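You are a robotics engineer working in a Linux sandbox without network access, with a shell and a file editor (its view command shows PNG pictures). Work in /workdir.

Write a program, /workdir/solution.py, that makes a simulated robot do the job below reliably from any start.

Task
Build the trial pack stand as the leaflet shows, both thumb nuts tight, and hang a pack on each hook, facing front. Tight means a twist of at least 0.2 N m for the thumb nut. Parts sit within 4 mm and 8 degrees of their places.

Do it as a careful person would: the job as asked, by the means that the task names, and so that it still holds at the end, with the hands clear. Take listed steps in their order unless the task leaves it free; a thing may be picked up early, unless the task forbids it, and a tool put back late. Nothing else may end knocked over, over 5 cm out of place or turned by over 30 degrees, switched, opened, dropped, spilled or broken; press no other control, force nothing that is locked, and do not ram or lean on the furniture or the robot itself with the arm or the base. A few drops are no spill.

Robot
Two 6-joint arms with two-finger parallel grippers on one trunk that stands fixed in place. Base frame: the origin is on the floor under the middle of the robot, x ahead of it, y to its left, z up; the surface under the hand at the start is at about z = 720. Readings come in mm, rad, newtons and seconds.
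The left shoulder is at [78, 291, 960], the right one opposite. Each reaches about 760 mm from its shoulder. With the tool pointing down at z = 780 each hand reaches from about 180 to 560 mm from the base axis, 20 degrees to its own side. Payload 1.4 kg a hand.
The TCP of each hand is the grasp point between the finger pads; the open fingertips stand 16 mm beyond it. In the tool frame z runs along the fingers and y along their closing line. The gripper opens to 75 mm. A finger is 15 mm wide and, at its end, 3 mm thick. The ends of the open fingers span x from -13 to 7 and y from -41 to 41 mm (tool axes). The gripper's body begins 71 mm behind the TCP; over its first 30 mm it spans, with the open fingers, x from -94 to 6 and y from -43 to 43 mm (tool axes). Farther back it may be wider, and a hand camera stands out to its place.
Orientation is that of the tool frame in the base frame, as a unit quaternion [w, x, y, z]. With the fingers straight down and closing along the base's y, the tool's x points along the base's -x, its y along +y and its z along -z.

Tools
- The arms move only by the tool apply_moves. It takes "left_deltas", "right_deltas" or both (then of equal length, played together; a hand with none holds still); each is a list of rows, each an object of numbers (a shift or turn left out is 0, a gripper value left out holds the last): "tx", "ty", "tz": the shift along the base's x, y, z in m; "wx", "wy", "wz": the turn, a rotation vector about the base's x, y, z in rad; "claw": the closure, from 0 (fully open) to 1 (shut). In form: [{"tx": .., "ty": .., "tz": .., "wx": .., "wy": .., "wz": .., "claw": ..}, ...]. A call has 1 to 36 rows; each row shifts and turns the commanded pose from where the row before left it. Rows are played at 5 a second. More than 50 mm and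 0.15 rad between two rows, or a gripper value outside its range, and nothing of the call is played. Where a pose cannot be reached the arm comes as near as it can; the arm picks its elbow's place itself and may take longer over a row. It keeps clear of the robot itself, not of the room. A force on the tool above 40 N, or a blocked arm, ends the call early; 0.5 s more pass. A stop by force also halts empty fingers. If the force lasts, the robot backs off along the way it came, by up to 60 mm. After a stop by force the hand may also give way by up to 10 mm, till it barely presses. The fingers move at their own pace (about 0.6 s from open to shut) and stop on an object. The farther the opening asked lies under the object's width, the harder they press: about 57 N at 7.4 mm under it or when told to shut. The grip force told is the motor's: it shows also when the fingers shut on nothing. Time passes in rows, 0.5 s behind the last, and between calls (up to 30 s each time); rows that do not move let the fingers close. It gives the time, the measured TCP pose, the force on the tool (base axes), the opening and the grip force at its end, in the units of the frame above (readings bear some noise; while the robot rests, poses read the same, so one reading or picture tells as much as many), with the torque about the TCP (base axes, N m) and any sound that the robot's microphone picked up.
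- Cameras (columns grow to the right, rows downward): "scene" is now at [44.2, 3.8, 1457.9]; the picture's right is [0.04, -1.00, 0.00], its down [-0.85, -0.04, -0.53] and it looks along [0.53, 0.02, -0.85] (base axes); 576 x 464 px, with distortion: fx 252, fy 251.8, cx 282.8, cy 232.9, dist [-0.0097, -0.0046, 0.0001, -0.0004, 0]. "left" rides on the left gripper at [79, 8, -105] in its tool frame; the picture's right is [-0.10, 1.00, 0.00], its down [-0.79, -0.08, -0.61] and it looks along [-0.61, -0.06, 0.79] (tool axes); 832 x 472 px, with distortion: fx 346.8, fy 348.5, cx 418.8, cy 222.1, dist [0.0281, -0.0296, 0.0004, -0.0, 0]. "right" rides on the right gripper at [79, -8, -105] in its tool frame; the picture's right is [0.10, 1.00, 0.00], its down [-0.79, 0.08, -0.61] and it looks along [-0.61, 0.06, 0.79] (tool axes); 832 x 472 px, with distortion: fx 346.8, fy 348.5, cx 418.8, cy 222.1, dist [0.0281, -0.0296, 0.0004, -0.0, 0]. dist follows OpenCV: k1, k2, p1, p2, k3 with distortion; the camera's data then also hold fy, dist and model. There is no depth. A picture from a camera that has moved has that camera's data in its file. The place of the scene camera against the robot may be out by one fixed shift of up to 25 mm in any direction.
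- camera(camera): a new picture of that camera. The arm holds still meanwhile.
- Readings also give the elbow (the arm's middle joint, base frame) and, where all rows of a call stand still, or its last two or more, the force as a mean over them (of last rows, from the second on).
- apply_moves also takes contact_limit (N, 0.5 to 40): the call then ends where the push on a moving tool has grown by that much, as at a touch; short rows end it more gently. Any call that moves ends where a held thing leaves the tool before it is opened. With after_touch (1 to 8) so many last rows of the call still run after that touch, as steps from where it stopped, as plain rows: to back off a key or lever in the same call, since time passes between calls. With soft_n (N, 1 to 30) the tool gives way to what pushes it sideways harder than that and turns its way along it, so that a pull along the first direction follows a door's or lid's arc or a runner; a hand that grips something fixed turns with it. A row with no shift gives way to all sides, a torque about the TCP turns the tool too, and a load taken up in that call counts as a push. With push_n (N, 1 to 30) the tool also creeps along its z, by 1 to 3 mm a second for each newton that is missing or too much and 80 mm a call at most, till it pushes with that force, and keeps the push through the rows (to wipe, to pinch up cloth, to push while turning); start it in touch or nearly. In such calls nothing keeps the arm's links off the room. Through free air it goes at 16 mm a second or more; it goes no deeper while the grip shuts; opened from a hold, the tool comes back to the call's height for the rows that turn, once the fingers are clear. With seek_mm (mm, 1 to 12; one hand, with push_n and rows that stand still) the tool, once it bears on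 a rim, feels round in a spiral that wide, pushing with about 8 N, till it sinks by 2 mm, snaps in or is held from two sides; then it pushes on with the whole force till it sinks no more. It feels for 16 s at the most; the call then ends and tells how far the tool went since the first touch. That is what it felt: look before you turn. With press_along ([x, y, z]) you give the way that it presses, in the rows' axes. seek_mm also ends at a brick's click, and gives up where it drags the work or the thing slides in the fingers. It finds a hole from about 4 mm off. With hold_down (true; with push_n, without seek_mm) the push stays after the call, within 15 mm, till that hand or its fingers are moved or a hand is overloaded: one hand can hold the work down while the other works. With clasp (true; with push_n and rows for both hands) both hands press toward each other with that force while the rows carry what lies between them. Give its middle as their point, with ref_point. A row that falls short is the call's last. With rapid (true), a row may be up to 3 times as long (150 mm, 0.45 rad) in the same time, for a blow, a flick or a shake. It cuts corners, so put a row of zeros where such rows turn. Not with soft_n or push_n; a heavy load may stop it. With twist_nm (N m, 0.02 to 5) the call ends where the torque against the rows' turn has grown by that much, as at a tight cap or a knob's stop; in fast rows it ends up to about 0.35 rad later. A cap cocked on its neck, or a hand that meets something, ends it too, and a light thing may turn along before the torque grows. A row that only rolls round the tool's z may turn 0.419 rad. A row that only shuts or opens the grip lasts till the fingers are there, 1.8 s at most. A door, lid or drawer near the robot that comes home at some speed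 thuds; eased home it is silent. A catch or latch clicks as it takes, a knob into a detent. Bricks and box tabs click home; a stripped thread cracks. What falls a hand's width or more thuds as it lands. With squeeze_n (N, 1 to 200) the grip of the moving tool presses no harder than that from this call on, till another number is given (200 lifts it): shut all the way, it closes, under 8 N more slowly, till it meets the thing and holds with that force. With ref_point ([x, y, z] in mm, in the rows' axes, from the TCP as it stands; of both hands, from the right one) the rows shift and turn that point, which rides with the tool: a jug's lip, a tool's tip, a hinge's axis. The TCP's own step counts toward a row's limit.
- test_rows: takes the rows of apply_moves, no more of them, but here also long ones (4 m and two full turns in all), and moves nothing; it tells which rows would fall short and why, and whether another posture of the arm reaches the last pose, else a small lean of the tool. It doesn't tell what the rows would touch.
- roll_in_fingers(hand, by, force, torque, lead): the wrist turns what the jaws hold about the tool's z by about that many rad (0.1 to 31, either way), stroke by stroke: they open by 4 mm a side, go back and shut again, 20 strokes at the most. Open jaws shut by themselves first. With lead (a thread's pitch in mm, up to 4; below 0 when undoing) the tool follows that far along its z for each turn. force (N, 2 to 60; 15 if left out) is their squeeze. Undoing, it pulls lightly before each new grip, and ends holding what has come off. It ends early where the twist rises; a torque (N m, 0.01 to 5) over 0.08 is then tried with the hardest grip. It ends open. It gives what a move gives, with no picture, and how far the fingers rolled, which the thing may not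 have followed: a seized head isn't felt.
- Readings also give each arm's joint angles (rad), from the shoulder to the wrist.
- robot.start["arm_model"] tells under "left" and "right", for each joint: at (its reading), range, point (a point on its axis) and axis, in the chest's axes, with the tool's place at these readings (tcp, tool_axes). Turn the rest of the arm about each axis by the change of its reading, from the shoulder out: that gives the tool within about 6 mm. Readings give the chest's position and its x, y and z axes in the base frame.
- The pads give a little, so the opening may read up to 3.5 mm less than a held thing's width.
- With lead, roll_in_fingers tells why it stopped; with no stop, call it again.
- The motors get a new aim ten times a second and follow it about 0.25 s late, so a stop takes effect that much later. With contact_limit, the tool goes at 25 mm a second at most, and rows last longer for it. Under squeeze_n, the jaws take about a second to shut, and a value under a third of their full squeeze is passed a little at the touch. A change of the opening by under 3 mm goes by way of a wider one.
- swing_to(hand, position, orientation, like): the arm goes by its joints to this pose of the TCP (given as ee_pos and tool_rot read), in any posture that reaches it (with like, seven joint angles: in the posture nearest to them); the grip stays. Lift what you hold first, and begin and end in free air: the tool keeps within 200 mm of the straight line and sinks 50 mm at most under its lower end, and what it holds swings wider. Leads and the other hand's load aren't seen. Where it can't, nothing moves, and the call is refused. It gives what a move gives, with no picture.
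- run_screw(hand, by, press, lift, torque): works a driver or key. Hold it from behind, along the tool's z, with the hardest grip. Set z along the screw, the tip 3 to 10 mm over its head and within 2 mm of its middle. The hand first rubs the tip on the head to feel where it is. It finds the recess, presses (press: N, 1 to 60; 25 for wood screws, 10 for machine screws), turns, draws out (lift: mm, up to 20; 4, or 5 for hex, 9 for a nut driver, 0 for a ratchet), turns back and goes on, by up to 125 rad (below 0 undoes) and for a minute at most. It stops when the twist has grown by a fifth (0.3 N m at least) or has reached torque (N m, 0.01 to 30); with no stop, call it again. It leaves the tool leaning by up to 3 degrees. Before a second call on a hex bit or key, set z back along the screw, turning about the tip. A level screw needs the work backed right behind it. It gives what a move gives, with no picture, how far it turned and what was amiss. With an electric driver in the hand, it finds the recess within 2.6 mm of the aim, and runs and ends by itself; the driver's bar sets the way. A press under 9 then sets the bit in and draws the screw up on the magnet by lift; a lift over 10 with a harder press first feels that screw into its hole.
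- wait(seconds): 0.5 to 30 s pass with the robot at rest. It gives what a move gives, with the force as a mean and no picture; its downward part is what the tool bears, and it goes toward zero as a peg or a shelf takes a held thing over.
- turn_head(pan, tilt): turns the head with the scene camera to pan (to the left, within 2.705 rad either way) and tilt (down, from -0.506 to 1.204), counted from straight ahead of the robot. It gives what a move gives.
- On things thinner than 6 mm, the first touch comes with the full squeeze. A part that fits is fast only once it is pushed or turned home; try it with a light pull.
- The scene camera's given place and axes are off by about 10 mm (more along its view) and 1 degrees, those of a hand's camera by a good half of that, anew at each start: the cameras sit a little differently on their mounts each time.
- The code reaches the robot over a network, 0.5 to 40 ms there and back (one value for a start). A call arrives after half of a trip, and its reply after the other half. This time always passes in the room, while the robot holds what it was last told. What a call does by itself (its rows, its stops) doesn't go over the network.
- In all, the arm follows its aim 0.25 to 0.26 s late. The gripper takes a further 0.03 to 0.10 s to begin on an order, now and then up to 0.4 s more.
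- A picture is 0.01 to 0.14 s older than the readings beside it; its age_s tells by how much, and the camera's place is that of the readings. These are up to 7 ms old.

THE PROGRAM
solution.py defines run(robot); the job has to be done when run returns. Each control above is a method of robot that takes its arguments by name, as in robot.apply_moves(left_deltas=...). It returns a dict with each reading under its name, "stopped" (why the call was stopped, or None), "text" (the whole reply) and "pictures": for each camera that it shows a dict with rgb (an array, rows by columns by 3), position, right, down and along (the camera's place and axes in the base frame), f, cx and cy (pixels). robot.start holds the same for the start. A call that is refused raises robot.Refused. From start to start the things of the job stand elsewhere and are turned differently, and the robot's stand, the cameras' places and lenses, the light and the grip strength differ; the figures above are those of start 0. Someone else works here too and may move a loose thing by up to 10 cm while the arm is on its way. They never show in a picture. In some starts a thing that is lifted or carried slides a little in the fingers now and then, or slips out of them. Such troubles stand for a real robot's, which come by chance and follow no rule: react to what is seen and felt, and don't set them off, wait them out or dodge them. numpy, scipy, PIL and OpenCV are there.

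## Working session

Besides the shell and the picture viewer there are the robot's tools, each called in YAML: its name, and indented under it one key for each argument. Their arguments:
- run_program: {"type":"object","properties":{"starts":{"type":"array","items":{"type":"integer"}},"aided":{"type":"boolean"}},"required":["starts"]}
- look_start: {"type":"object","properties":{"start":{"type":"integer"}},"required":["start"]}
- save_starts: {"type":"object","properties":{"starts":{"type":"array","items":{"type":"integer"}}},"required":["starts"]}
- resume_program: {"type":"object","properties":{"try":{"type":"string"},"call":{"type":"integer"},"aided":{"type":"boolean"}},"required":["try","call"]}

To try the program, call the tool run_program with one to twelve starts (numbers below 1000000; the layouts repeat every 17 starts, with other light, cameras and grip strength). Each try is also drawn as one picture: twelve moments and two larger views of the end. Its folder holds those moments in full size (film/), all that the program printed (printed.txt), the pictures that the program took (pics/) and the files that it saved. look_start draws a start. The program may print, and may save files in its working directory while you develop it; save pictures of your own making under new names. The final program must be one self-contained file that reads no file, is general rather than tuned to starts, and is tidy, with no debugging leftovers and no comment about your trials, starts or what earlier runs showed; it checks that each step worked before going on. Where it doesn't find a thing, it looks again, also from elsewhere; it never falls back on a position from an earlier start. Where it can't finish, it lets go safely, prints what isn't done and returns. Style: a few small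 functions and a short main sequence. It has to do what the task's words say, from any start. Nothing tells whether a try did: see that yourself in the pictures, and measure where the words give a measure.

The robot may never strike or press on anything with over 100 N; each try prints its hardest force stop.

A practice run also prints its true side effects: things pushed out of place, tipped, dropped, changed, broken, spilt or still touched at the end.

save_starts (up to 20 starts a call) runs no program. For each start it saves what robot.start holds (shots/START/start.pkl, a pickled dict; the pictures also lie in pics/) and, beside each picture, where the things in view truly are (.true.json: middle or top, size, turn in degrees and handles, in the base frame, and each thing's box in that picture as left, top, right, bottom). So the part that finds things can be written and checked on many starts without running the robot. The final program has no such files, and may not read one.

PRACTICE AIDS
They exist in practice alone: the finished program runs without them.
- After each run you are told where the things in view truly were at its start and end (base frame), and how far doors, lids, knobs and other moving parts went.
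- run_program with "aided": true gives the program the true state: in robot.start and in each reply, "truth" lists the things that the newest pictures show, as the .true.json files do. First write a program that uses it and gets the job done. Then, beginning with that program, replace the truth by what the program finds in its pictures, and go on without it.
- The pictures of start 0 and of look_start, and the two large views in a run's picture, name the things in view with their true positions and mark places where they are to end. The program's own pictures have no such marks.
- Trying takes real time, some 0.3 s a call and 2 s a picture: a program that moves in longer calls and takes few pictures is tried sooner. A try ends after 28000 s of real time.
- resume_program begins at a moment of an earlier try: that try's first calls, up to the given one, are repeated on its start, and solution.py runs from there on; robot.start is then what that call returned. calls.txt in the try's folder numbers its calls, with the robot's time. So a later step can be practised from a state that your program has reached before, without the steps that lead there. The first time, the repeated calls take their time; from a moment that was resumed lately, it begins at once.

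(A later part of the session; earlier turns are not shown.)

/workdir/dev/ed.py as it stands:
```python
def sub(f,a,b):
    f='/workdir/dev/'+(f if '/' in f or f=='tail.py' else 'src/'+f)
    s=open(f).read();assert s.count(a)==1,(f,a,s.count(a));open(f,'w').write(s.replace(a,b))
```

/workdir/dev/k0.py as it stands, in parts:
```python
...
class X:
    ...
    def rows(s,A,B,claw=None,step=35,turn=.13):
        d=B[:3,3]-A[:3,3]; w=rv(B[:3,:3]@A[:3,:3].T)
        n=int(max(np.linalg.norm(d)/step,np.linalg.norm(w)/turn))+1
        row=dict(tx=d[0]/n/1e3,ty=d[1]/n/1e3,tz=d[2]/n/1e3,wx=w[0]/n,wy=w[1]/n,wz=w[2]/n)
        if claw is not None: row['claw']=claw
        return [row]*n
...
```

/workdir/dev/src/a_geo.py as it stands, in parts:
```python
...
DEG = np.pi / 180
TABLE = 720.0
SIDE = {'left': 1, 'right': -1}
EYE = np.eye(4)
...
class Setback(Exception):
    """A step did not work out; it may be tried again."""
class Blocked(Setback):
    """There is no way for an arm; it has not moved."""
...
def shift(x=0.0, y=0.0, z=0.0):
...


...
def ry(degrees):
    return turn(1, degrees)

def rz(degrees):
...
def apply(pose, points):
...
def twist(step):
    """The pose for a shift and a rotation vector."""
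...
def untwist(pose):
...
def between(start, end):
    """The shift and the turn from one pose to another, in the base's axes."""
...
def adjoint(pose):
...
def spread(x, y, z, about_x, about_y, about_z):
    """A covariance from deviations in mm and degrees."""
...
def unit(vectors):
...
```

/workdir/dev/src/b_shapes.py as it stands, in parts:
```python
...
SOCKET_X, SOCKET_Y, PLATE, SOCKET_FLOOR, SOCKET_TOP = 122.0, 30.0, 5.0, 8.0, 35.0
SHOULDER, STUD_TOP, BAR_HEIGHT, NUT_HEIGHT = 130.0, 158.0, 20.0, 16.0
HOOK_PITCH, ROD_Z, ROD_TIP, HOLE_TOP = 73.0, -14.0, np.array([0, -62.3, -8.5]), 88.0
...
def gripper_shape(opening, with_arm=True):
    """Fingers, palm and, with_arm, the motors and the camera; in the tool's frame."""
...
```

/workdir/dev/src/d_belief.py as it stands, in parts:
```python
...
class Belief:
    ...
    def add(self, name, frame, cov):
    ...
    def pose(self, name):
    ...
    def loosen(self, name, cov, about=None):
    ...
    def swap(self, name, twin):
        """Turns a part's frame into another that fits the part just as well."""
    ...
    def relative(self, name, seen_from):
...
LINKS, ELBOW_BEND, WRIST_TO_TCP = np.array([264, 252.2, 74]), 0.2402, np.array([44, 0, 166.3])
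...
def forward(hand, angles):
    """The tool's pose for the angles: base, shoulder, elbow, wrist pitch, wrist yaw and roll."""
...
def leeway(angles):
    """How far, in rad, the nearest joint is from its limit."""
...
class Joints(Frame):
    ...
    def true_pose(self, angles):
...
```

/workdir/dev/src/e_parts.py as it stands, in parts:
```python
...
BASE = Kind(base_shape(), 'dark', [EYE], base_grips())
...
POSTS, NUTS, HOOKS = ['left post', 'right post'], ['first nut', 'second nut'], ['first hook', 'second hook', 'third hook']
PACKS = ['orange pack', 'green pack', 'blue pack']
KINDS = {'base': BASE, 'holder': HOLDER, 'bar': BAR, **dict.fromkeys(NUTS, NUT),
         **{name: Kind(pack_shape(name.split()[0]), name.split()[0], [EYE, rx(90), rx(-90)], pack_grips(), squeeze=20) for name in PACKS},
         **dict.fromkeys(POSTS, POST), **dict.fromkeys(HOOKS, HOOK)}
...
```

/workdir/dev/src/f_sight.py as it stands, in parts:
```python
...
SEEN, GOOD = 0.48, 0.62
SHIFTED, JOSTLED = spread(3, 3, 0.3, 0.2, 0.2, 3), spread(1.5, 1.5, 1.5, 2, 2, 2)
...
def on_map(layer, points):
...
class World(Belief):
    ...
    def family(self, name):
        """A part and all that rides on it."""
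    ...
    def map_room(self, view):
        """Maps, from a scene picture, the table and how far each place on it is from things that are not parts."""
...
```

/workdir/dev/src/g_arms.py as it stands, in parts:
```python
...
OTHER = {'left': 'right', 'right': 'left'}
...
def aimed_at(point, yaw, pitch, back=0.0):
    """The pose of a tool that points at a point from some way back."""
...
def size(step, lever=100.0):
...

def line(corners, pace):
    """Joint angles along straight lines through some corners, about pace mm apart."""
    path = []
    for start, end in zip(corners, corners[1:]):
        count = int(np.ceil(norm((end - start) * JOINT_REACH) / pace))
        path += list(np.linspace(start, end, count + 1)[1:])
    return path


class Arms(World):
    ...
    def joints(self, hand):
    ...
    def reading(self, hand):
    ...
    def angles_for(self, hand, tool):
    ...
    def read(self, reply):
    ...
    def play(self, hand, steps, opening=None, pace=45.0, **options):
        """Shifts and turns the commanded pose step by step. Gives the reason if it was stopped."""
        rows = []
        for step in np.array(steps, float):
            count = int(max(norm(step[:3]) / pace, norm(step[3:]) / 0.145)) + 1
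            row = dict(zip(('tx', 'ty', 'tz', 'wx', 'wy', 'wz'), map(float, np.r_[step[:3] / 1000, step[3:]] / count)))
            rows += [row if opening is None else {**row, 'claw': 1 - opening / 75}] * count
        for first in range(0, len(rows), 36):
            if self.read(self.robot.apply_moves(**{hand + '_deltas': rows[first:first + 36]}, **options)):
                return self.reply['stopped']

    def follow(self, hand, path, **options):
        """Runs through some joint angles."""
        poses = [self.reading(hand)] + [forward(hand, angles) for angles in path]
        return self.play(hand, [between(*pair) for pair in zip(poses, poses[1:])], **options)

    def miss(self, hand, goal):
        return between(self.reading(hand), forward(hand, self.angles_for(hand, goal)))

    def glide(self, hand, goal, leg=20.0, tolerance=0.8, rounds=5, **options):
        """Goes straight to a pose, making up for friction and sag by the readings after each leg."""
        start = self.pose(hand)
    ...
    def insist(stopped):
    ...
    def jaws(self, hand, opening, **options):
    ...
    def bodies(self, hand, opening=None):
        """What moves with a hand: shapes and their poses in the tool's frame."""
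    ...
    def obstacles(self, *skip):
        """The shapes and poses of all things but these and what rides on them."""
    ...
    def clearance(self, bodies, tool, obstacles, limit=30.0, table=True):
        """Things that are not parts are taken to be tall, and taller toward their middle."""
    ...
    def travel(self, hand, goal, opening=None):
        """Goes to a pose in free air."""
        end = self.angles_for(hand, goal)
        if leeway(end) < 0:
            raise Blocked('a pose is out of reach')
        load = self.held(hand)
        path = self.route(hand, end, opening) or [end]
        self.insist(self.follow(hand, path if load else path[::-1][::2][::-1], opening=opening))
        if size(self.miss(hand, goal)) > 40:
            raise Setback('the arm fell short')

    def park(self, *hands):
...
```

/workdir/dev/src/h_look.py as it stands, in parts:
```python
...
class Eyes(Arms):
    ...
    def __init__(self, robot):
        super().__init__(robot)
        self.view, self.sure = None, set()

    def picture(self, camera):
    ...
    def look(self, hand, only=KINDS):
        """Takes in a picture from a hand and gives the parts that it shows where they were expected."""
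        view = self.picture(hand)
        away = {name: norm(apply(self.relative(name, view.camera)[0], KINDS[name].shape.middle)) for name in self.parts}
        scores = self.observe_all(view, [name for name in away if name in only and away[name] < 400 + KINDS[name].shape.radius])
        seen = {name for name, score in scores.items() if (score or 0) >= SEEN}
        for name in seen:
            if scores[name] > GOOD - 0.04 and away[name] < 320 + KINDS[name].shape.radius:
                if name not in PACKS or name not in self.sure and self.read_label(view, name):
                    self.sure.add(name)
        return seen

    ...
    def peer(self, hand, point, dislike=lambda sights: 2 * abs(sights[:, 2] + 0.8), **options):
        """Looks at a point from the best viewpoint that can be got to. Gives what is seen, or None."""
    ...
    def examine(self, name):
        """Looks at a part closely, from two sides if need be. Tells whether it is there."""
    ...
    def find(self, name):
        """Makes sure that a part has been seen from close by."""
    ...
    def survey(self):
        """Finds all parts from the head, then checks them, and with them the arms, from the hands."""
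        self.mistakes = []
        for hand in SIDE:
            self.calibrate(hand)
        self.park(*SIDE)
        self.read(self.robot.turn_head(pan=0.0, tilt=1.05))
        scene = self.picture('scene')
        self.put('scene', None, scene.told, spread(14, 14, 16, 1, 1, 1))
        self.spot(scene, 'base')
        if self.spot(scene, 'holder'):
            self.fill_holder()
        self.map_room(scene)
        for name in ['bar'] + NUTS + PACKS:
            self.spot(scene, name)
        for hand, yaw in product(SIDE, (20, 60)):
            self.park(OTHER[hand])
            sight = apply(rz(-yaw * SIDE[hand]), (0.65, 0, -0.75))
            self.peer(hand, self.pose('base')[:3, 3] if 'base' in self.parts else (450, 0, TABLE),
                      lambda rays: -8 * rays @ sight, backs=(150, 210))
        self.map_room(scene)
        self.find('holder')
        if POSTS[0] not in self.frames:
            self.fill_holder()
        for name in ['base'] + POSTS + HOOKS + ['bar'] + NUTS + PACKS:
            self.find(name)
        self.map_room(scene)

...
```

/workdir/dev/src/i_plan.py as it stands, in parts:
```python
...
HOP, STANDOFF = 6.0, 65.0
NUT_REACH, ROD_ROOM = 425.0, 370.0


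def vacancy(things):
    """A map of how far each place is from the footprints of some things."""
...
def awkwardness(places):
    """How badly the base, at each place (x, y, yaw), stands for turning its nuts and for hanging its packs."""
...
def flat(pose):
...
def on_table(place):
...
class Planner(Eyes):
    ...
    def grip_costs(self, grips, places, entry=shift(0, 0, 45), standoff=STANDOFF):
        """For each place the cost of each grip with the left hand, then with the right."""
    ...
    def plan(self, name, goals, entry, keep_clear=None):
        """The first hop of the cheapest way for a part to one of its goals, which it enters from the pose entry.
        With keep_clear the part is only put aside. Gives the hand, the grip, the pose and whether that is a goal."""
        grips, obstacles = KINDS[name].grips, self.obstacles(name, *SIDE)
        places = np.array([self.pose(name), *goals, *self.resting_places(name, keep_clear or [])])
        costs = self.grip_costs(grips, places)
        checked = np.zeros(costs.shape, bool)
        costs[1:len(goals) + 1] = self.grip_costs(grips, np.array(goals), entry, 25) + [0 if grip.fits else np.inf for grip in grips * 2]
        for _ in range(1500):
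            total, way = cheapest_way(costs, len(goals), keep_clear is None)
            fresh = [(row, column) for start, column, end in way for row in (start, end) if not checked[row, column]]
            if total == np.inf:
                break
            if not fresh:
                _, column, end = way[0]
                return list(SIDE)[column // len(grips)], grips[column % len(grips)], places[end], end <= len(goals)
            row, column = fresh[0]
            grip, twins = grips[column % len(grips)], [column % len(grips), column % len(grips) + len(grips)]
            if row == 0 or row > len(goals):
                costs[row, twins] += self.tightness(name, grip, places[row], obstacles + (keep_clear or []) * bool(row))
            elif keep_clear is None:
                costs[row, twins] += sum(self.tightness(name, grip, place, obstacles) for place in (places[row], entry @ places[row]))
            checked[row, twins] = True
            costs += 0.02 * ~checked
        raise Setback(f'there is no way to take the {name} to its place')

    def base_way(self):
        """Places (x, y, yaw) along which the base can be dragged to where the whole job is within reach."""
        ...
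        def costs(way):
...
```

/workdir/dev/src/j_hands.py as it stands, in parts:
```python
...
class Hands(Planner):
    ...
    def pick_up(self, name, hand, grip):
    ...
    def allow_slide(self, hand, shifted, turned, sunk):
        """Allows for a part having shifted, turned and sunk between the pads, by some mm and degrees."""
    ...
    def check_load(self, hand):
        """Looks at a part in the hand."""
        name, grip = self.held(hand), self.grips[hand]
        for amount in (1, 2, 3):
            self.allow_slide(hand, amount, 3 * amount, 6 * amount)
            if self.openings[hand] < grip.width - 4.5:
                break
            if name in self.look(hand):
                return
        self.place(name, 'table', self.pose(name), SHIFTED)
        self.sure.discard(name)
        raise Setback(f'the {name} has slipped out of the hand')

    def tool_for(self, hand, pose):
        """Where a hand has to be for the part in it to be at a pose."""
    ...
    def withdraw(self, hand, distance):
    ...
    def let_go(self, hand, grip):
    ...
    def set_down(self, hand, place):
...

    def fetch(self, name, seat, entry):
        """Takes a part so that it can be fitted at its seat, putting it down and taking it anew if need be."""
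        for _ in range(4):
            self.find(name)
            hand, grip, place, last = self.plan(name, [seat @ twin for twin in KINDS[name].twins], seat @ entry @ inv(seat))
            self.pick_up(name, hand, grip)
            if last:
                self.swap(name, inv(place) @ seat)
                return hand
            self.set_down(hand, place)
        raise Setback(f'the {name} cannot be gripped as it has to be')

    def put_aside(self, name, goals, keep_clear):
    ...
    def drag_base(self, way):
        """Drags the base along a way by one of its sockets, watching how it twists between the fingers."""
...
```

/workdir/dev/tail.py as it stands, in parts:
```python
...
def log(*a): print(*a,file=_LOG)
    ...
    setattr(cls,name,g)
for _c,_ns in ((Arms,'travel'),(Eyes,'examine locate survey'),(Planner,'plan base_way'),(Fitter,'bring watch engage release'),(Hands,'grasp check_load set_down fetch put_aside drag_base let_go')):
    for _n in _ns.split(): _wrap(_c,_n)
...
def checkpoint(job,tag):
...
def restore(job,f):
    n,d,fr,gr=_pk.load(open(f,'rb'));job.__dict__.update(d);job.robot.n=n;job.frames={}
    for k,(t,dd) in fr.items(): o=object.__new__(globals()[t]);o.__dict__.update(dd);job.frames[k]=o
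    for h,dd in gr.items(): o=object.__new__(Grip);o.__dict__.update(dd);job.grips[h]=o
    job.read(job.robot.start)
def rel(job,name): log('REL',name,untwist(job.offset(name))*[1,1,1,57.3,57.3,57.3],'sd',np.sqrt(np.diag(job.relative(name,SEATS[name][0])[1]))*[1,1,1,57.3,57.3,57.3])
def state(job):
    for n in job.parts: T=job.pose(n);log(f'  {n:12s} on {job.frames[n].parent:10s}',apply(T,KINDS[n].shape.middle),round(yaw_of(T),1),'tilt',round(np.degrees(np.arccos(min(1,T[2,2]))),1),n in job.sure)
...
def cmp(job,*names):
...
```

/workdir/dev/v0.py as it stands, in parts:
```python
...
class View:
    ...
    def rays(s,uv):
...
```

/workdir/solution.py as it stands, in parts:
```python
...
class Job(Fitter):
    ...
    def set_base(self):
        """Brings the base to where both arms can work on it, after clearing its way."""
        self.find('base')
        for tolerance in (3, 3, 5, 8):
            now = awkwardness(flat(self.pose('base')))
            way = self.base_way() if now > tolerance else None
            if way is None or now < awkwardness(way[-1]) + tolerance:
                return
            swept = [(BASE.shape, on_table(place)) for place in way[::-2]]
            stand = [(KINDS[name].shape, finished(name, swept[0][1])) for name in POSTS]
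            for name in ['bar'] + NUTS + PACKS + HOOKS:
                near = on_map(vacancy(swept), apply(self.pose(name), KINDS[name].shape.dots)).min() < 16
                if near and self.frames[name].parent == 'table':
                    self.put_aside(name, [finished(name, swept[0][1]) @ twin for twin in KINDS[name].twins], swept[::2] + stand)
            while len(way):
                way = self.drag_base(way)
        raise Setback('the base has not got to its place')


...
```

```bash
cd /workdir/dev; cp -r src bak/src_1030; cat > src/k_fit.py <<'E'
# ---------------------------------------------------------------- fitting parts together

SEATS = {**{name: ('base', shift(x, SOCKET_Y, SOCKET_FLOOR)) for name, x in zip(POSTS, (-SOCKET_X, SOCKET_X))},
         'bar': ('base', shift(0, SOCKET_Y, SOCKET_FLOOR + SHOULDER)),
         **{name: (post, shift(0, 0, SHOULDER + BAR_HEIGHT)) for name, post in zip(NUTS, POSTS)},
         **{name: ('bar', shift(x, 0, BAR_HEIGHT)) for name, x in zip(HOOKS, (-HOOK_PITCH, 0, HOOK_PITCH))},
         **{name: (hook, shift(0, -30, ROD_Z + 3.3 - HOLE_TOP)) for name, hook in zip(PACKS, HOOKS)}}
ENTRIES = {**dict.fromkeys(POSTS + ['bar'], shift(0, 0, 42)), **dict.fromkeys(NUTS, shift(0, 0, 18)),
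           **dict.fromkeys(HOOKS, shift(0, 0, 32)), **dict.fromkeys(PACKS, shift(0, -45, 8))}
ASIDE = [(0, 0), (0, 0), (0, 0), (1, 0), (-1, 0), (0, 1), (0, -1), (0, 0), (1, 1), (-1, -1), (1, -1), (-1, 1)]
TIGHT = 0.3

# A point of a held part, the point of another part that it has to meet, and how the held part leans meanwhile.
Mate = namedtuple('Mate', 'name point target mouth lean', defaults=[EYE])


def finished(name, base):
    """The pose that a part has in the finished stand."""
    return base if name == 'base' else finished(SEATS[name][0], base) @ SEATS[name][1]


def seated(name):
    return Mate(name, (0, 0, 0), SEATS[name][0], SEATS[name][1][:3, 3])


class Fitter(Hands):
    """Leads a held part into its seat; where there is little play, the other hand's camera watches."""

    def seat(self, name):
        return self.pose(SEATS[name][0]) @ SEATS[name][1]

    def offset(self, name):
        return inv(self.seat(name)) @ self.pose(name)

    def apart(self, mate):
        """Where the held point is against the one it has to meet, in the seat's axes."""
        way = apply(self.pose(mate.name), mate.point) - apply(self.pose(mate.target), mate.mouth)
        return way @ self.seat(mate.name)[:3, :3]

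    def doubt(self, mate):
        """The level direction in which a mate is least well known, and the deviation in it."""
        carry = self.pose(mate.name)[:2, :3] @ adjoint(shift(*-np.array(mate.point)))[:3]
        variances, directions = np.linalg.eigh(carry @ self.relative(mate.name, mate.target)[1] @ carry.T)
        return np.r_[directions[:, 1], 0], np.sqrt(variances[1])

    def present(self, hand):
        """Holds a part before its seat and makes sure that the stand is still where it was."""
        name = self.held(hand)
        self.travel(hand, self.tool_for(hand, self.seat(name) @ shift(*15 * unit(ENTRIES[name][:3, 3])) @ ENTRIES[name]))
        self.check_load(hand)
        if 'base' in self.missed and not self.seen & set(self.family('base')):
            self.sure.discard('base')
            raise Setback('the base is not where it was')

    def bring(self, name):
        hand = self.fetch(name, self.seat(name), ENTRIES[name])
        self.present(hand)
        return hand

    def watch(self, hand, mate):
        """Has the other hand look at a mate from the side, across the direction that is least well known."""
        gripper, witness = gripper_shape(round(self.grips[hand].opening)), OTHER[hand]
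        home = self.tool_for(hand, self.seat(mate.name))
        avoid = [(gripper, home @ shift(0, 0, -back)) for back in (0, 50)]
        before = np.inf
        for _ in range(3):
            point, (axis, deviation) = apply(self.pose(mate.target), mate.mouth), self.doubt(mate)
            if self.watched == mate[:4] and not 0.6 < deviation < 0.85 * before:
                break
            before = deviation if self.watched else np.inf
            self.allow_slide(hand, *((0.05, 0.15) if self.watched else (2.5, 1.5)), 6)
            seen = self.peer(witness, point, lambda rays: 3 * abs(rays[:, 2] + 0.4) + 5 * (rays @ axis) ** 2,
                             backs=(50, 80, 120, 170), avoid=avoid)
            if seen is None or not seen & {mate.target, 'base'}:
                self.sure.discard('base')
                raise Setback(f'the seat of the {mate.name} is not to be seen')
            if mate.name not in seen:
                self.check_load(hand)
            self.watched = mate[:4]
        for _ in range(3):
            if self.meets_other_arm(hand, [self.miss(hand, home)]):
                self.withdraw(witness, 25)

    def glance(self, hand, askew=0.1, both=True):
        """Takes in a picture from the watching hand, if there is one, and one from the holding hand."""
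        name = self.held(hand)
        stand = [name, *(self.family('base') if name in HOOKS + PACKS else ['base', 'bar', *POSTS])]
        self.allow_slide(hand, askew, 3 * askew, 2)
        seen = self.look(OTHER[hand] if self.watched else hand, stand)
        if name not in seen and not self.check_load(hand) and name not in self.look(OTHER[hand], stand):
            raise Setback(f'the {name} cannot be made out in the hand')
        if name in seen and both and self.watched:
            self.look(hand, stand)

    def steer(self, hand, mate, way, gain, **options):
        """Moves the held point by a way in the seat's axes, and turns the part about it if it is well out of line."""
        seat, point = self.seat(mate.name), apply(self.pose(mate.name), mate.point)
        askew = between(self.pose(mate.name), seat @ mate.lean)[3:]
        askew *= gain * max(0, 1 - 0.6 * DEG / norm(askew))
        goal = shift(*point + seat[:3, :3] @ way) @ twist(np.r_[0, 0, 0, askew]) @ shift(*-point) @ self.pose(hand)
        self.insist(self.play(hand, [self.miss(hand, goal)], **options))

    def lead(self, hand, mate, place, tolerance=1.0):
        """Takes the held point to a place against the other one."""
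        for gain in (0.9, 0.7, 0.7, 0.7):
            if norm(place - self.apart(mate)) > tolerance:
                self.steer(hand, mate, gain * (place - self.apart(mate)), gain, pace=8)

    def sink(self, hand, mate, height, aside=(0, 0), gain=0.5, press=7.0):
        """Lowers the held point to a height in even steps, which keep the joints' friction steady.
        Ends early when the hand trails its command by press mm; gives how far it trails."""
        behind = 0.0
        while (apart := self.apart(mate))[2] > height + 1.5 and behind < press:
            self.steer(hand, mate, np.r_[gain * (aside - apart[:2]), -3.5], gain)
            behind += 3.5 + self.apart(mate)[2] - apart[2]
        return max(0, behind)

    def engage(self, hand, mate, lift=18.0, depth=3.5):
        """Gets the held point past the mouth. If it bears on a rim instead, the hand lifts it and tries again."""
        for aside in ASIDE:
            self.watch(hand, mate)
            self.sink(hand, mate, 6, aside, gain=0.7, press=20)
            self.glance(hand)
            behind = self.sink(hand, mate, -3.5 - depth, aside)
            self.glance(hand, 0.4, both=False)
            if self.apart(mate)[2] < -depth:
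                return
            if mate.target in POSTS:
                self.loosen(mate.target, spread(0, 0, 0, 0.5, 0.5, 0))
            self.steer(hand, mate, (*aside, lift + behind) - self.apart(mate), 1, pace=8)
            self.glance(hand, 0.3)
        raise Setback(f'the {mate.name} does not go into its seat')

    def release(self, hand, play):
        """Lets a part go in its seat, where it has some play, and checks that it stays there."""
        name, witness = self.held(hand), self.watched and OTHER[hand]
        self.place(name, SEATS[name][0], self.seat(name), play, self.seat(name))
        self.let_go(hand, self.grips[hand])
        self.watched = None
        if name not in self.look(hand) | (self.look(witness) if witness else set()) and not self.examine(name):
            self.lose(name)
            raise Setback(f'the {name} has not stayed in its seat')

    def fit_post(self, name):
        hand = self.bring(name)
        self.engage(hand, seated(name)._replace(mouth=(*SEATS[name][1][:2, 3], SOCKET_TOP + 1)))
        self.sink(hand, seated(name), 3)
        self.release(hand, spread(0.4, 0.4, 6, 0.7, 0.7, 1.5))

    def fit_bar(self, name):
        """Sets one eye over its stud, then the other."""
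        hand = self.bring(name)
        eyes = [Mate(name, (x, 0, 0), post, (0, 0, STUD_TOP)) for x, post in zip((-SOCKET_X, SOCKET_X), POSTS)]
        eyes.sort(key=lambda eye: -norm(apply(self.frames[name].local, eye.point)))
        for _ in range(4):
            waiting = [eye for eye in eyes if self.apart(eye)[2] > -2.5]
            if waiting:
                lean = ry(np.sign(waiting[0].point[0]) * (4 if waiting == eyes else -3))
                self.engage(hand, waiting[0]._replace(lean=lean), 18 if waiting == eyes else 8)
        self.sink(hand, seated(name), 2, gain=0.7)
        self.glance(hand)
        self.release(hand, spread(2, 2, 3, 1.5, 1, 1))

    def sweep(self, hand, name, tool):
        """Joint angles that take a tool, given in the frame of a nut's seat, clockwise round the stud."""
        seat = finished(name, self.pose('base'))
        angles = np.array([self.angles_for(hand, seat @ rz(yaw) @ tool) for yaw in range(0, 360, 8)])
        angles = angles[np.argsort(angles[:, 5])]
        within = (leeway(angles) > 0.08) & (angles[:, 2] > ELBOW_BEND + 30 * DEG)
        runs = np.flatnonzero(np.diff(np.r_[0, within, 0])).reshape(-1, 2)
        if within.sum() < 6:
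            raise Setback(f'the {name} cannot be turned where the base stands')
        return angles[slice(*max(runs, key=np.ptp))]

    def start_nut(self, name):
        """Sets a nut on its stud and gives it its first turn before letting go."""
        hand = self.fetch(name, self.seat(name), ENTRIES[name])
        start = self.joints(hand).true_pose(self.sweep(hand, name, ENTRIES[name] @ inv(self.frames[name].local))[2])
        self.swap(name, rz(flat(inv(start @ self.frames[name].local) @ self.seat(name))[2]))
        self.present(hand)
        self.engage(hand, seated(name)._replace(mouth=(0, 0, STUD_TOP)), 12, 1.2)
        self.watched = None
        self.park(OTHER[hand])
        path = self.sweep(hand, name, shift(0, 0, self.offset(name)[2, 3] - 1) @ inv(self.frames[name].local))
        self.follow(hand, path[path[:, 5] > self.joints(hand).angles[5]], twist_nm=TIGHT)
        self.place(name, SEATS[name][0], self.seat(name) @ shift(0, 0, 5.5), spread(0.3, 0.3, 1.5, 1, 1, 1))

    def fit_nut(self, name):
        """Turns a nut down stroke by stroke, until the twist has stopped the hand twice running."""
        hand, stops = NUT_HANDS[name], 0
        over = lambda height: self.sweep(hand, name, aimed_at((0, 0, max(0, self.offset(name)[2, 3]) + height), 0, 0))
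        if self.frames[name].parent == SEATS[name][0]:
            self.park(OTHER[hand])
            self.travel(hand, self.joints(hand).true_pose(over(60)[0]), 39)
            self.look(hand)
            self.glide(hand, self.joints(hand).true_pose(over(21)[0]), tolerance=1.5)
        else:
            self.start_nut(name)
        for _ in range(12 + 600 // len(over(21))):
            self.jaws(hand, 39)
            path = over(21)
            self.insist(self.follow(hand, path[:max(1, (path[:, 5] < self.joints(hand).angles[5]).sum())][::-1]))
            self.loosen(name, spread(0, 0, 0.7, 0, 0, 0))
            self.look(hand)
            self.jaws(hand, 0, squeeze_n=200)
            if abs(self.openings[hand] - 26) > 3:
                self.lose(name)
                raise Setback(f'the {name} has come off')
            stopped = self.follow(hand, over(18)[1:], twist_nm=TIGHT)
            stops = stops + 1 if stopped and (not stops or self.joints(hand).angles[5] < path[0, 5] + 0.7) else 0
            if stops == 2:
                break
        self.jaws(hand, 39)
        self.withdraw(hand, 40)
        self.look(hand)
        if stops < 2 or self.offset(name)[2, 3] > 2.5:
            raise Setback(f'the {name} has not come tight')
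        self.tight.add(name)

    def fit_hook(self, name):
        """Lowers the longer front leg before the bar, lays it against the bar and pushes the hook down."""
        hand, mate = self.bring(name), seated(name)
        for aside in ASIDE[:7]:
            self.sink(hand, mate, 30, (0, -2.5), gain=0.7, press=20)
            self.glance(hand)
            self.sink(hand, mate, 17, (0, -2.5))
            self.glance(hand)
            self.lead(hand, mate, (aside[0], 1 + aside[1], 15.5))
            self.sink(hand, mate, 6, (aside[0], 1 + aside[1]))
            behind = self.sink(hand, mate, -8, (aside[0], 0), press=10)
            self.glance(hand, 0.4)
            if self.apart(mate)[2] < 2:
                return self.release(hand, spread(1.2, 0.3, 1, 2, 1, 1))
            self.steer(hand, mate, (0, 0, 36 + behind) - self.apart(mate), 1, pace=8)
            self.glance(hand, 0.3)
            self.watch(hand, mate)
        raise Setback(f'the {name} does not go onto the bar')

    def fit_pack(self, name):
        """Leads the hole in a pack's tab over the raised tip of the rod and on to the rod's middle."""
        hand, hole = self.bring(name), Mate(name, (0, 0, 80), SEATS[name][0], ROD_TIP)
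        for place in ((0, -14, 0), (0, -6, 0), (0, 4, -1.5), (0, 13, -5)):
            self.lead(hand, hole, place)
            self.glance(hand, 0.3)
        if self.apart(hole)[1] < 7:
            raise Setback(f'the rod has missed the hole of the {name}')
        self.lead(hand, seated(name), (0, 0, 4), 1.5)
        self.lead(hand, seated(name), (0, 0, 0.5), 1.5)
        self.glance(hand, 0.3)
        self.release(hand, spread(1.5, 4, 1, 4, 3, 4))


E
cat > src/l_job.py <<'E'
# ---------------------------------------------------------------- the job

class Job(Fitter):
    """The steps of the leaflet, each checked and, if need be, tried again."""

    def __init__(self, robot):
        super().__init__(robot)
        self.grips, self.watched, self.tight = {}, None, set()

    def set_base(self):
        """Brings the base to where both arms can work on it, after clearing its way."""
        self.find('base')
        for tolerance in (3, 3, 5, 8):
            now = awkwardness(flat(self.pose('base')))
            way = self.base_way() if now > tolerance else None
            if way is None or now < awkwardness(way[-1]) + tolerance:
                return
            swept = [(BASE.shape, on_table(place)) for place in way[::-2]]
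            stand = [(KINDS[name].shape, finished(name, swept[0][1])) for name in POSTS]
            for name in ['bar'] + NUTS + PACKS + HOOKS:
                near = on_map(vacancy(swept), apply(self.pose(name), KINDS[name].shape.dots)).min() < 16
                if near and self.frames[name].parent == 'table' or self.frames[name].parent in SIDE:
                    self.put_aside(name, [finished(name, swept[0][1]) @ twin for twin in KINDS[name].twins], swept[::2] + stand)
            while len(way):
                way = self.drag_base(way)
        raise Setback('the base has not got to its place')

    def done(self, name):
        if name not in self.parts or self.frames[name].parent != SEATS[name][0]:
            return False
        x, y, z, *angles = np.abs(untwist(self.offset(name)))
        if name in NUTS:
            return name in self.tight
        if name in PACKS:
            return y < 18 and max(x, z) < 8 and norm(angles) < 20 * DEG
        return z < 3 and max(x, y) < (8 if name == 'bar' else 3.5) and norm(angles) < 8 * DEG

    def fit(self, name):
        self.find('base')
        if not self.done(name):
            getattr(self, 'fit_' + name.split()[-1])(name)
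        if not self.done(name) and not (self.examine(name) and self.done(name)):
            raise Setback(f'the {name} does not sit as it should')

    def recover(self):
        """Gets the hands clear after a setback; a held part is drawn out of its seat but kept."""
        self.watched = None
        for hand in sorted(SIDE, key=lambda hand: bool(self.held(hand))):
            with suppress(Setback):
                name = self.held(hand)
                if name:
                    self.check_load(hand)
                    if norm(self.offset(name)[:3, 3]) < norm(ENTRIES[name][:3, 3]):
                        self.glide(hand, self.tool_for(hand, self.seat(name) @ ENTRIES[name]), leg=12, rounds=1)
            if not self.held(hand) and self.clearance(self.bodies(hand), self.pose(hand), self.obstacles(hand)) < 15:
                self.jaws(hand, min(75, self.openings[hand] + 14), squeeze_n=200)
                self.withdraw(hand, 40)

    def persist(self, step, *arguments):
        """Does a step, with some new tries after setbacks."""
        for tries_left in reversed(range(6)):
            try:
                return step(*arguments)
            except Setback as setback:
                print(f'Setback: {setback}.')
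                self.recover()
                if not tries_left:
                    raise


E
python3 - <<'E'
from ed import sub
sub('g_arms.py','''        rows = []
        for step in np.array(steps, float):
            count = int(max(norm(step[:3]) / pace, norm(step[3:]) / 0.145)) + 1
            row = dict(zip(('tx', 'ty', 'tz', 'wx', 'wy', 'wz'), map(float, np.r_[step[:3] / 1000, step[3:]] / count)))
            rows += [row if opening is None else {**row, 'claw': 1 - opening / 75}] * count
        for first in range(0, len(rows), 36):
            if self.read(self.robot.apply_moves(**{hand + '_deltas': rows[first:first + 36]}, **options)):
                return self.reply['stopped']

    def follow(self, hand, path, **options):
        """Runs through some joint angles."""
        poses = [self.reading(hand)] + [forward(hand, angles) for angles in path]
        return self.play(hand, [between(*pair) for pair in zip(poses, poses[1:])], **options)
''','''        rows = []
        for step in np.array(steps, float):
            count = int(max(norm(step[:3]) / pace, norm(step[3:]) / 0.145)) + 1
            rows += [row(step / count) if opening is None else {**row(step / count), 'claw': 1 - opening / 75}] * count
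        for first in range(0, len(rows), 36):
            if self.read(self.robot.apply_moves(**{hand + '_deltas': rows[first:first + 36]}, **options)):
                return self.reply['stopped']

    def meets_other_arm(self, hand, steps):
        return 'meet the other arm' in self.robot.test_rows(**{hand + '_deltas': [row(step) for step in steps]})['text']

    def steps(self, hand, path):
        poses = [self.reading(hand)] + [forward(hand, angles) for angles in path]
        return [between(*pair) for pair in zip(poses, poses[1:])]

    def follow(self, hand, path, **options):
        """Runs through some joint angles."""
        return self.play(hand, self.steps(hand, path), **options)
''')
sub('g_arms.py','''def line(corners''','''def row(step):
    return dict(zip(('tx', 'ty', 'tz', 'wx', 'wy', 'wz'), map(float, np.r_[step[:3] / 1000, step[3:]])))


def line(corners''')
sub('g_arms.py','''        self.insist(self.follow(hand, path if load''','''        if self.meets_other_arm(hand, self.steps(hand, path[::-1][::1 + len(path) // 20][::-1])):
            raise Blocked('the other arm is in the way')
        self.insist(self.follow(hand, path if load''')
sub('h_look.py','''        self.view, self.sure = None, set()''','''        self.view, self.sure, self.seen, self.missed = None, set(), set(), set()''')
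sub('h_look.py','''        seen = {name for name, score in scores.items() if (score or 0) >= SEEN}
        for name in seen:''','''        self.seen = {name for name, score in scores.items() if (score or 0) >= SEEN}
        self.missed = {name for name, score in scores.items() if score is not None} - self.seen
        for name in self.seen:''')
sub('h_look.py','''                    self.sure.add(name)
        return seen''','''                    self.sure.add(name)
        return self.seen''')
sub('h_look.py','''        self.map_room(scene)

    def fill_holder''','''        self.map_room(scene)
        if self.pose(NUTS[0])[1, 3] < self.pose(NUTS[1])[1, 3]:
            for table in (self.frames, self.slots):
                table[NUTS[0]], table[NUTS[1]] = table[NUTS[1]], table[NUTS[0]]

    def fill_holder''')
sub('i_plan.py','''NUT_REACH, ROD_ROOM = 425.0, 370.0''','''NUT_REACH, ROD_ROOM = 425.0, 370.0
NUT_HANDS = dict(zip(NUTS, SIDE))''')
sub('i_plan.py','''        costs[1:len(goals) + 1] = self.grip_costs(grips, np.array(goals), entry, 25) + [0 if grip.fits else np.inf for grip in grips * 2]
''','''        costs[1:len(goals) + 1] = self.grip_costs(grips, np.array(goals), entry, 25) + [
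            0 if grip.fits and NUT_HANDS.get(name, hand) == hand else np.inf for hand in SIDE for grip in grips]
        if self.frames[name].parent in SIDE:
            nearest = min(grips, key=lambda grip: size(untwist(self.frames[name].local @ grip.pose)))
            costs[0] = [0 if grip is nearest and self.held(hand) == name else np.inf for hand in SIDE for grip in grips]
            checked[0] = True
''')
sub('j_hands.py','''        """Looks at a part in the hand."""
        name, grip = self.held(hand), self.grips[hand]
        for amount in (1, 2, 3):
            self.allow_slide(hand, amount, 3 * amount, 6 * amount)
            if self.openings[hand] < grip.width - 4.5:
                break
            if name in self.look(hand):
                return
        self.place(name, 'table', self.pose(name), SHIFTED)
        self.sure.discard(name)
        raise Setback(f'the {name} has slipped out of the hand')
''','''        """Looks at a part in the hand; tells whether it could be made out."""
        name = self.held(hand)
        if self.openings[hand] < self.grips[hand].width - 4.5:
            self.lose(name)
            raise Setback(f'the {name} has slipped out of the hand')
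        for amount in (1, 2, 3):
            self.allow_slide(hand, amount, 3 * amount, 6 * amount)
            if name in self.look(hand):
                return True
        return False

    def lose(self, name):
        """Takes a part to have fallen down."""
        self.place(name, 'table', shift(*self.pose(name)[:2, 3], TABLE) @ KINDS[name].rests[0], SHIFTED)
        self.sure.discard(name)
''')
sub('j_hands.py','''            self.find(name)
            hand, grip, place, last = self.plan(name, [seat @ twin for twin in KINDS[name].twins], seat @ entry @ inv(seat))
            self.pick_up(name, hand, grip)
            if last:''','''            hand, place, last = self.take(name, [seat @ twin for twin in KINDS[name].twins], seat @ entry @ inv(seat))
            if last:''')
sub('j_hands.py','''    def fetch(self''','''    def take(self, name, goals, entry, keep_clear=None):
        """Has a part in a hand for the next hop of its way. Gives the hand, the hop's end and whether that is a goal."""
        held = name in map(self.held, SIDE)
        if not held:
            self.find(name)
        hand, grip, place, last = self.plan(name, goals, entry, keep_clear)
        if not held:
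            self.pick_up(name, hand, grip)
        self.park(OTHER[hand])
        return hand, place, last

    def fetch(self''')
sub('j_hands.py','''        self.find(name)
        hand, grip, place, _ = self.plan(name, goals, EYE, keep_clear)
        self.pick_up(name, hand, grip)
        self.set_down(hand, place)''','''        self.set_down(*self.take(name, goals, EYE, keep_clear)[:2])''')
sub('tail.py',"(Fitter,'bring watch engage release')","(Fitter,'present watch engage release start_nut'),(Job,'fit recover')")
sub('tail.py',"    job.read(job.robot.start)\n","    job.read(job.robot.start)\n    for k in('tight','seen','missed'): job.__dict__.setdefault(k,set())\n")
E
cat > script.py <<'E'
restore(job,'/workdir/runs/035_start2/ck_0361.pkl')
job.withdraw('left',40)
_fo=job.follow
def fo(hand,path,**k):
    r=_fo(hand,path,**k)
    if k.get('twist_nm'): log('T',job.reply[hand+'_wrist_torque'],round(job.joints(hand).angles[5]/DEG),r and r[:18]);job.picture(hand);cmp(job,*NUTS,'base')
    return r
job.follow=fo
for n in NUTS+HOOKS+PACKS:
    job.persist(job.fit,n);cmp(job,n,'bar');rel(job,n);checkpoint(job,n)
E
./mk.sh
```

```text
(no output)
```

resume_program:
  try: "035_start2"
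  call: 361
  aided: true

```text
start 2: the program ran to its end; ended at 621 s after 45 calls; force stops 0; side effects: none; picture: runs/036_start2/film.png
truly, at the start (base frame, mm): stand base middle [598.0, 98.0, 739.0], turned -93.0 degrees; stand post middle [608.0, -122.0, 809.0], turned -75.0 degrees; stand post middle [629.0, -199.0, 809.0], turned -75.0 degrees; crossbar middle [412.0, 43.0, 731.0], turned -89.0 degrees; display hook middle [514.0, -135.0, 755.0], turned -75.0 degrees; vitamin d pack middle [614.0, 373.0, 767.0], turned -100.0 degrees; display hook middle [528.0, -185.0, 755.0], turned -75.0 degrees; probiotic pack middle [410.0, 213.0, 767.0], turned -5.0 degrees; display hook middle [542.0, -235.0, 755.0], turned -75.0 degrees; melatonin pack middle [477.0, 252.0, 767.0], turned 174.0 degrees; thumb nut middle [351.0, 219.0, 728.0], turned 6.0 degrees; thumb nut middle [351.0, 29.0, 728.0], turned 71.0 degrees; magnesium bottle middle [375.0, -425.0, 764.0], turned -80.0 degrees; biotin bottle middle [405.0, -340.0, 758.0], turned -105.0 degrees; turmeric bottle middle [465.0, -425.0, 763.0], turned -65.0 degrees; brown carton left bottom flap middle [395.0, -580.0, 728.0], turned to 0.0 degrees (shut 90.0, open 0.0)
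truly, at the end (base frame, mm): stand base middle [438.0, 34.0, 739.0], turned -87.0 degrees; stand post middle [460.0, 157.0, 807.0], turned 2.0 degrees; stand post middle [475.0, -86.0, 807.0], turned -87.0 degrees; crossbar middle [468.0, 35.0, 869.0], turned -86.0 degrees; display hook middle [514.0, -135.0, 755.0], turned -74.0 degrees; vitamin d pack middle [614.0, 373.0, 767.0], turned -100.0 degrees; display hook middle [528.0, -185.0, 755.0], turned -74.0 degrees; probiotic pack middle [512.0, 469.0, 767.0], turned 18.0 degrees; display hook middle [542.0, -235.0, 755.0], turned -74.0 degrees; melatonin pack middle [541.0, 329.0, 767.0], turned -112.0 degrees; thumb nut middle [460.0, 157.0, 886.0], turned 35.0 degrees; thumb nut middle [346.0, -193.0, 728.0], turned 163.0 degrees; magnesium bottle middle [375.0, -425.0, 764.0], turned -80.0 degrees; brown carton left bottom flap middle [395.0, -580.0, 728.0], turned to 0.0 degrees (shut 90.0, open 0.0); brown carton front bottom flap middle [391.0, -610.0, 722.0], turned to 0.0 degrees (shut 90.0, open 0.0); leaflet middle [793.0, -31.0, 853.0], turned -86.0 degrees
truly, parts that move: brown carton left bottom flap turns from 90 (shut) to 0 (open) degrees: 0 at the start, 0 to 0 on the way, 0 at the end; brown carton front bottom flap turns from 90 (shut) to 0 (open) degrees: 0 at the start, 0 to 0 on the way, 0 at the end
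FAILED PicklingError("Can't pickle <function fo at 0x7f40f3580f40>: import of module '<run_path>' failed")
calls 405 time 190
```

```bash
cd /workdir; ./dev/lg 036 . 170 | grep -v "^ #[0-9]* \(left\|right\)\|TRUE second\| on \|joints allow"| head -70; grep "twist_nm" runs/036*/log.txt | cut -c1-150
```

```text
#362 fit first nut
#362 travel left [459.1 156.7 940.2] 
T [-0.1, -0.07, 0.06] 108 None
 TRUE first nut [461.0, 157.0, 889.0] 137.0 0 err [-3.2 -0. -1.3] 58.6
 TRUE base [438.0, 34.0, 739.0] -87.0 0 err [-2.4 -1.1 -0.3] -86.5
T [-0.05, 0.19, 0.07] 108 None
 TRUE first nut [461.0, 157.0, 887.0] -93.0 0 err [-3.2 -0. 0. ] 58.5
 TRUE base [438.0, 34.0, 739.0] -87.0 0 err [-2.4 -1.1 -0.3] -86.5
T [0.0, 0.01, 0.08] 108 None
 TRUE first nut [462.0, 157.0, 887.0] 36.0 0 err [-4.1 -0. -0.5] 58.4
 TRUE base [438.0, 34.0, 739.0] -87.0 0 err [-2.4 -1.1 -0.3] -86.5
T [-0.06, 0.15, 0.06] 108 None
 TRUE first nut [462.0, 156.0, 886.0] 165.0 1 err [-4. 1. 0.] 58.6
 TRUE base [438.0, 34.0, 739.0] -87.0 0 err [-2.4 -1.1 -0.3] -86.5
T [0.06, 0.0, -0.01] 7 stopped in row 17 
 TRUE first nut [461.0, 157.0, 886.0] 41.0 0 err [-3.1 0. -0.7] 58.8
 TRUE base [438.0, 34.0, 739.0] -87.0 0 err [-2.4 -1.1 -0.3] -86.5
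T [0.1, -0.05, -0.31] -106 stopped in row 3 (
 TRUE first nut [461.0, 158.0, 886.0] 35.0 0 err [-3.1 -1. -1.4] 58.9
 TRUE base [438.0, 34.0, 739.0] -87.0 0 err [-2.4 -1.1 -0.3] -86.5
 TRUE first nut [460.0, 157.0, 886.0] 35.0 0 err [-2. 0.1 -1.4] 58.9
 TRUE bar [468.0, 35.0, 869.0] -86.0 0 err [-1.3 0.4 0.6] -86.0
REL first nut [ -0.8 0.1 -1. -0.7 -0.8 146.1] sd [0.6 0.5 1.2 0.5 0.6 2.2]
Traceback (most recent call last):
_pickle.PicklingError: Can't pickle <function fo at 0x7f40f3580f40>: import of module '<run_path>' failed

    #371 apply l n29 [  -1.8   -2.9   -1.4   11.5  -10.  -231.2] {'twist_nm': 0.3} [460.2, 148.8, 903.2] F [-3.3, 1.7, -4.8] w 25.7 56.6 
    #377 apply l n29 [  -1.3   -3.9   -6.3   11.2  -10.3 -231.2] {'twist_nm': 0.3} [459.9, 148.9, 905.3] F [4.4, -2.8, 5.7] w 25.4 57.2 
    #383 apply l n29 [  -1.4   -3.3   -2.5   11.4  -10.  -231. ] {'twist_nm': 0.3} [461.3, 149.7, 902.4] F [6.1, -2.7, 1.3] w 25.4 57.0 
    #389 apply l n29 [  -0.8   -3.3   -4.8   11.4  -10.4 -230.8] {'twist_nm': 0.3} [461.6, 147.7, 903.6] F [6.3, -2.0, 4.2] w 25.7 57.1 
    #395 apply l n29 [  -1.6   -3.3   -5.2   11.2  -10.5 -231.3] {'twist_nm': 0.3} [461.9, 150.5, 901.3] F [-0.2, -0.8, -0.4] w 25.4 57.3 stopped in r
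    #401 apply l n29 [  -1.8   -3.2   -4.2   11.6   -9.8 -231.4] {'twist_nm': 0.3} [462.3, 153.3, 905.2] F [5.6, -1.7, 3.5] w 25.7 56.9 stopped in row
```

```bash
cd /workdir/dev; grep -n "#39[4-9]\|#40[0-5]" ../runs/036*/log.txt | cut -c1-140 | head -20; cat > script.py <<'E'
restore(job,'/workdir/runs/035_start2/ck_0361.pkl')
def tr():
    job.picture('left');return [(t['name'][:7],t['yaw'],t['centre']) for t in robot.truth if t['name'] in('thumb nut','stand base','stand post') and t['centre'][1]>0]
log(job.reply['left_wrist_torque'],tr())
for d in [-2]*14+[2]*3:
    job.play('left',[[0,0,0,0,0,d*DEG]]);log('Q',d,job.reply['left_wrist_torque'][2],round(job.joints('left').angles[5]/DEG,1),tr())
job.jaws('left',39);log('Q',job.reply['left_wrist_torque'][2],round(job.joints('left').angles[5]/DEG,1),tr())
E
```

```text
53:    #394 apply l n2 [0. 0. 0. 0. 0. 0.] {'squeeze_n': 200} [462.1, 152.9, 906.6] F [5.8, -0.5, -0.5] w 25.4 57.1 
54:    #395 apply l n29 [  -1.6   -3.3   -5.2   11.2  -10.5 -231.3] {'twist_nm': 0.3} [461.9, 150.5, 901.3] F [-0.2, -0.8, -0.4] w 25.4 57.3
60:    #397 apply l n2 [0. 0. 0. 0. 0. 0.]  [461.7, 150.1, 901.3] F [2.6, -1.3, 0.8] w 39.4 0.0 
61:    #398 apply l n16 [  0.3   2.5   5.2  -6.7   5.1 124.6]  [461.9, 152.7, 905.8] F [-2.3, 0.3, -2.6] w 39.4 0.1 
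62:   #399 left camera orap:70 basb:80 barb:69 lefp:52 firn:83 blup:84
63:    #400 apply l n2 [0. 0. 0. 0. 0. 0.] {'squeeze_n': 200} [462.1, 152.7, 905.7] F [-5.1, 2.4, -0.3] w 25.7 56.8 
64:    #401 apply l n29 [  -1.8   -3.2   -4.2   11.6   -9.8 -231.4] {'twist_nm': 0.3} [462.3, 153.3, 905.2] F [5.6, -1.7, 3.5] w 25.7 56.9 s
70:    #403 apply l n2 [0. 0. 0. 0. 0. 0.]  [462.5, 153.1, 905.0] F [-5.7, 0.8, -1.9] w 38.6 0.0 
71:    #404 apply l n3 [ 0.2  0.1 40.   0.   0.   0. ]  [462.8, 152.9, 941.9] F [-3.5, 0.6, -3.4] w 38.6 0.2 
72:   #405 left camera orap:77 basb:80 barb:72 lefp:67 firn:88
```

resume_program:
  try: "036_start2"
  call: 401
  aided: true

```text
start 2: the program ran to its end; ended at 631 s after 37 calls; force stops 0; side effects: none; picture: runs/037_start2/film.png
truly, at the start (base frame, mm): stand base middle [598.0, 98.0, 739.0], turned -93.0 degrees; stand post middle [608.0, -122.0, 809.0], turned -75.0 degrees; stand post middle [629.0, -199.0, 809.0], turned -75.0 degrees; crossbar middle [412.0, 43.0, 731.0], turned -89.0 degrees; display hook middle [514.0, -135.0, 755.0], turned -75.0 degrees; vitamin d pack middle [614.0, 373.0, 767.0], turned -100.0 degrees; display hook middle [528.0, -185.0, 755.0], turned -75.0 degrees; probiotic pack middle [410.0, 213.0, 767.0], turned -5.0 degrees; display hook middle [542.0, -235.0, 755.0], turned -75.0 degrees; melatonin pack middle [477.0, 252.0, 767.0], turned 174.0 degrees; thumb nut middle [351.0, 219.0, 728.0], turned 6.0 degrees; thumb nut middle [351.0, 29.0, 728.0], turned 71.0 degrees; magnesium bottle middle [375.0, -425.0, 764.0], turned -80.0 degrees; biotin bottle middle [405.0, -340.0, 758.0], turned -105.0 degrees; turmeric bottle middle [465.0, -425.0, 763.0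], turned -65.0 degrees; brown carton left bottom flap middle [395.0, -580.0, 728.0], turned to 0.0 degrees (shut 90.0, open 0.0)
truly, at the end (base frame, mm): stand base middle [438.0, 34.0, 739.0], turned -87.0 degrees; stand post middle [460.0, 157.0, 807.0], turned 2.0 degrees; stand post middle [475.0, -86.0, 807.0], turned -87.0 degrees; crossbar middle [468.0, 35.0, 869.0], turned -86.0 degrees; display hook middle [514.0, -135.0, 755.0], turned -74.0 degrees; vitamin d pack middle [614.0, 373.0, 767.0], turned -100.0 degrees; display hook middle [528.0, -185.0, 755.0], turned -74.0 degrees; probiotic pack middle [512.0, 469.0, 767.0], turned 18.0 degrees; display hook middle [542.0, -235.0, 755.0], turned -74.0 degrees; melatonin pack middle [541.0, 329.0, 767.0], turned -112.0 degrees; thumb nut middle [460.0, 157.0, 886.0], turned 28.0 degrees; thumb nut middle [346.0, -193.0, 728.0], turned 163.0 degrees; magnesium bottle middle [375.0, -425.0, 764.0], turned -80.0 degrees; brown carton left bottom flap middle [395.0, -580.0, 728.0], turned to 0.0 degrees (shut 90.0, open 0.0); leaflet middle [793.0, -31.0, 853.0], turned -86.0 degrees; parts holder middle [560.0, -176.0, 742.0], turned -74.0 degrees
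truly, parts that move: brown carton left bottom flap turns from 90 (shut) to 0 (open) degrees: 0 at the start, 0 to 0 on the way, 0 at the end; brown carton front bottom flap turns from 90 (shut) to 0 (open) degrees: 0 at the start, 0 to 0 on the way, 0 at the end
calls 398 time 133
```

```bash
cd /workdir; grep "^Q\|^\[\|sound\|heard" runs/037*/log.txt | cut -c1-200 | sed "s/\.0//g"
```

```text
[-03, -01, -05] [('stand b', -87, [438, 34, 739]), ('stand p', 2, [461, 157, 807]), ('thumb n', 41, [461, 157, 886])]
Q -2 0.13 -110.8 [('stand b', -87, [438, 34, 739]), ('stand p', 1, [461, 157, 807]), ('thumb n', 40, [461, 157, 886])]
Q -2 0.37 -109.6 [('stand b', -87, [438, 34, 739]), ('stand p', 0, [461, 157, 807]), ('thumb n', 39, [462, 157, 886])]
Q -2 0.41 -107.9 [('stand b', -87, [438, 34, 739]), ('stand p', 0, [461, 157, 807]), ('thumb n', 38, [461, 157, 886])]
Q -2 0.45 -106 [('stand b', -87, [438, 34, 739]), ('stand p', 0, [461, 157, 807]), ('thumb n', 36, [462, 157, 886])]
Q -2 0.46 -104.2 [('stand b', -87, [438, 34, 739]), ('stand p', 0, [461, 157, 807]), ('thumb n', 34, [462, 157, 886])]
Q -2 0.46 -102 [('stand b', -87, [438, 34, 739]), ('stand p', 0, [461, 157, 807]), ('thumb n', 32, [462, 157, 886])]
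Q -2 0.52 -100.2 [('stand b', -87, [438, 34, 739]), ('stand p', 0, [461, 157, 807]), ('thumb n', 30, [462, 157, 886])]
Q -2 0.56 -98.2 [('stand b', -87, [438, 34, 739]), ('stand p', 0, [461, 157, 807]), ('thumb n', 29, [462, 157, 886])]
Q -2 0.58 -96.1 [('stand b', -87, [438, 34, 739]), ('stand p', 0, [461, 157, 807]), ('thumb n', 28, [462, 157, 886])]
Q -2 0.53 -93.7 [('stand b', -87, [438, 34, 739]), ('stand p', 0, [461, 157, 807]), ('thumb n', 28, [462, 157, 886])]
Q -2 0.48 -91.4 [('stand b', -87, [438, 34, 739]), ('stand p', 0, [461, 157, 807]), ('thumb n', 27, [462, 157, 886])]
Q -2 0.37 -89.1 [('stand b', -87, [438, 34, 739]), ('stand p', 0, [461, 157, 807]), ('thumb n', 27, [462, 157, 886])]
Q -2 0.38 -87 [('stand b', -87, [438, 34, 739]), ('stand p', 0, [461, 157, 807]), ('thumb n', 27, [462, 157, 886])]
Q -2 0.36 -85.4 [('stand b', -87, [438, 34, 739]), ('stand p', 0, [461, 157, 807]), ('thumb n', 27, [461, 157, 886])]
Q 2 09 -85.4 [('stand b', -87, [438, 34, 739]), ('stand p', 1, [461, 157, 807]), ('thumb n', 27, [461, 157, 886])]
Q 2 -02 -86.6 [('stand b', -87, [438, 34, 739]), ('stand p', 1, [460, 157, 807]), ('thumb n', 28, [461, 157, 886])]
Q 2 -0.16 -87.7 [('stand b', -87, [438, 34, 739]), ('stand p', 2, [460, 157, 807]), ('thumb n', 29, [460, 157, 886])]
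Q -08 -88.3 [('stand b', -87, [438, 34, 739]), ('stand p', 2, [460, 157, 807]), ('thumb n', 28, [460, 157, 886])]
```

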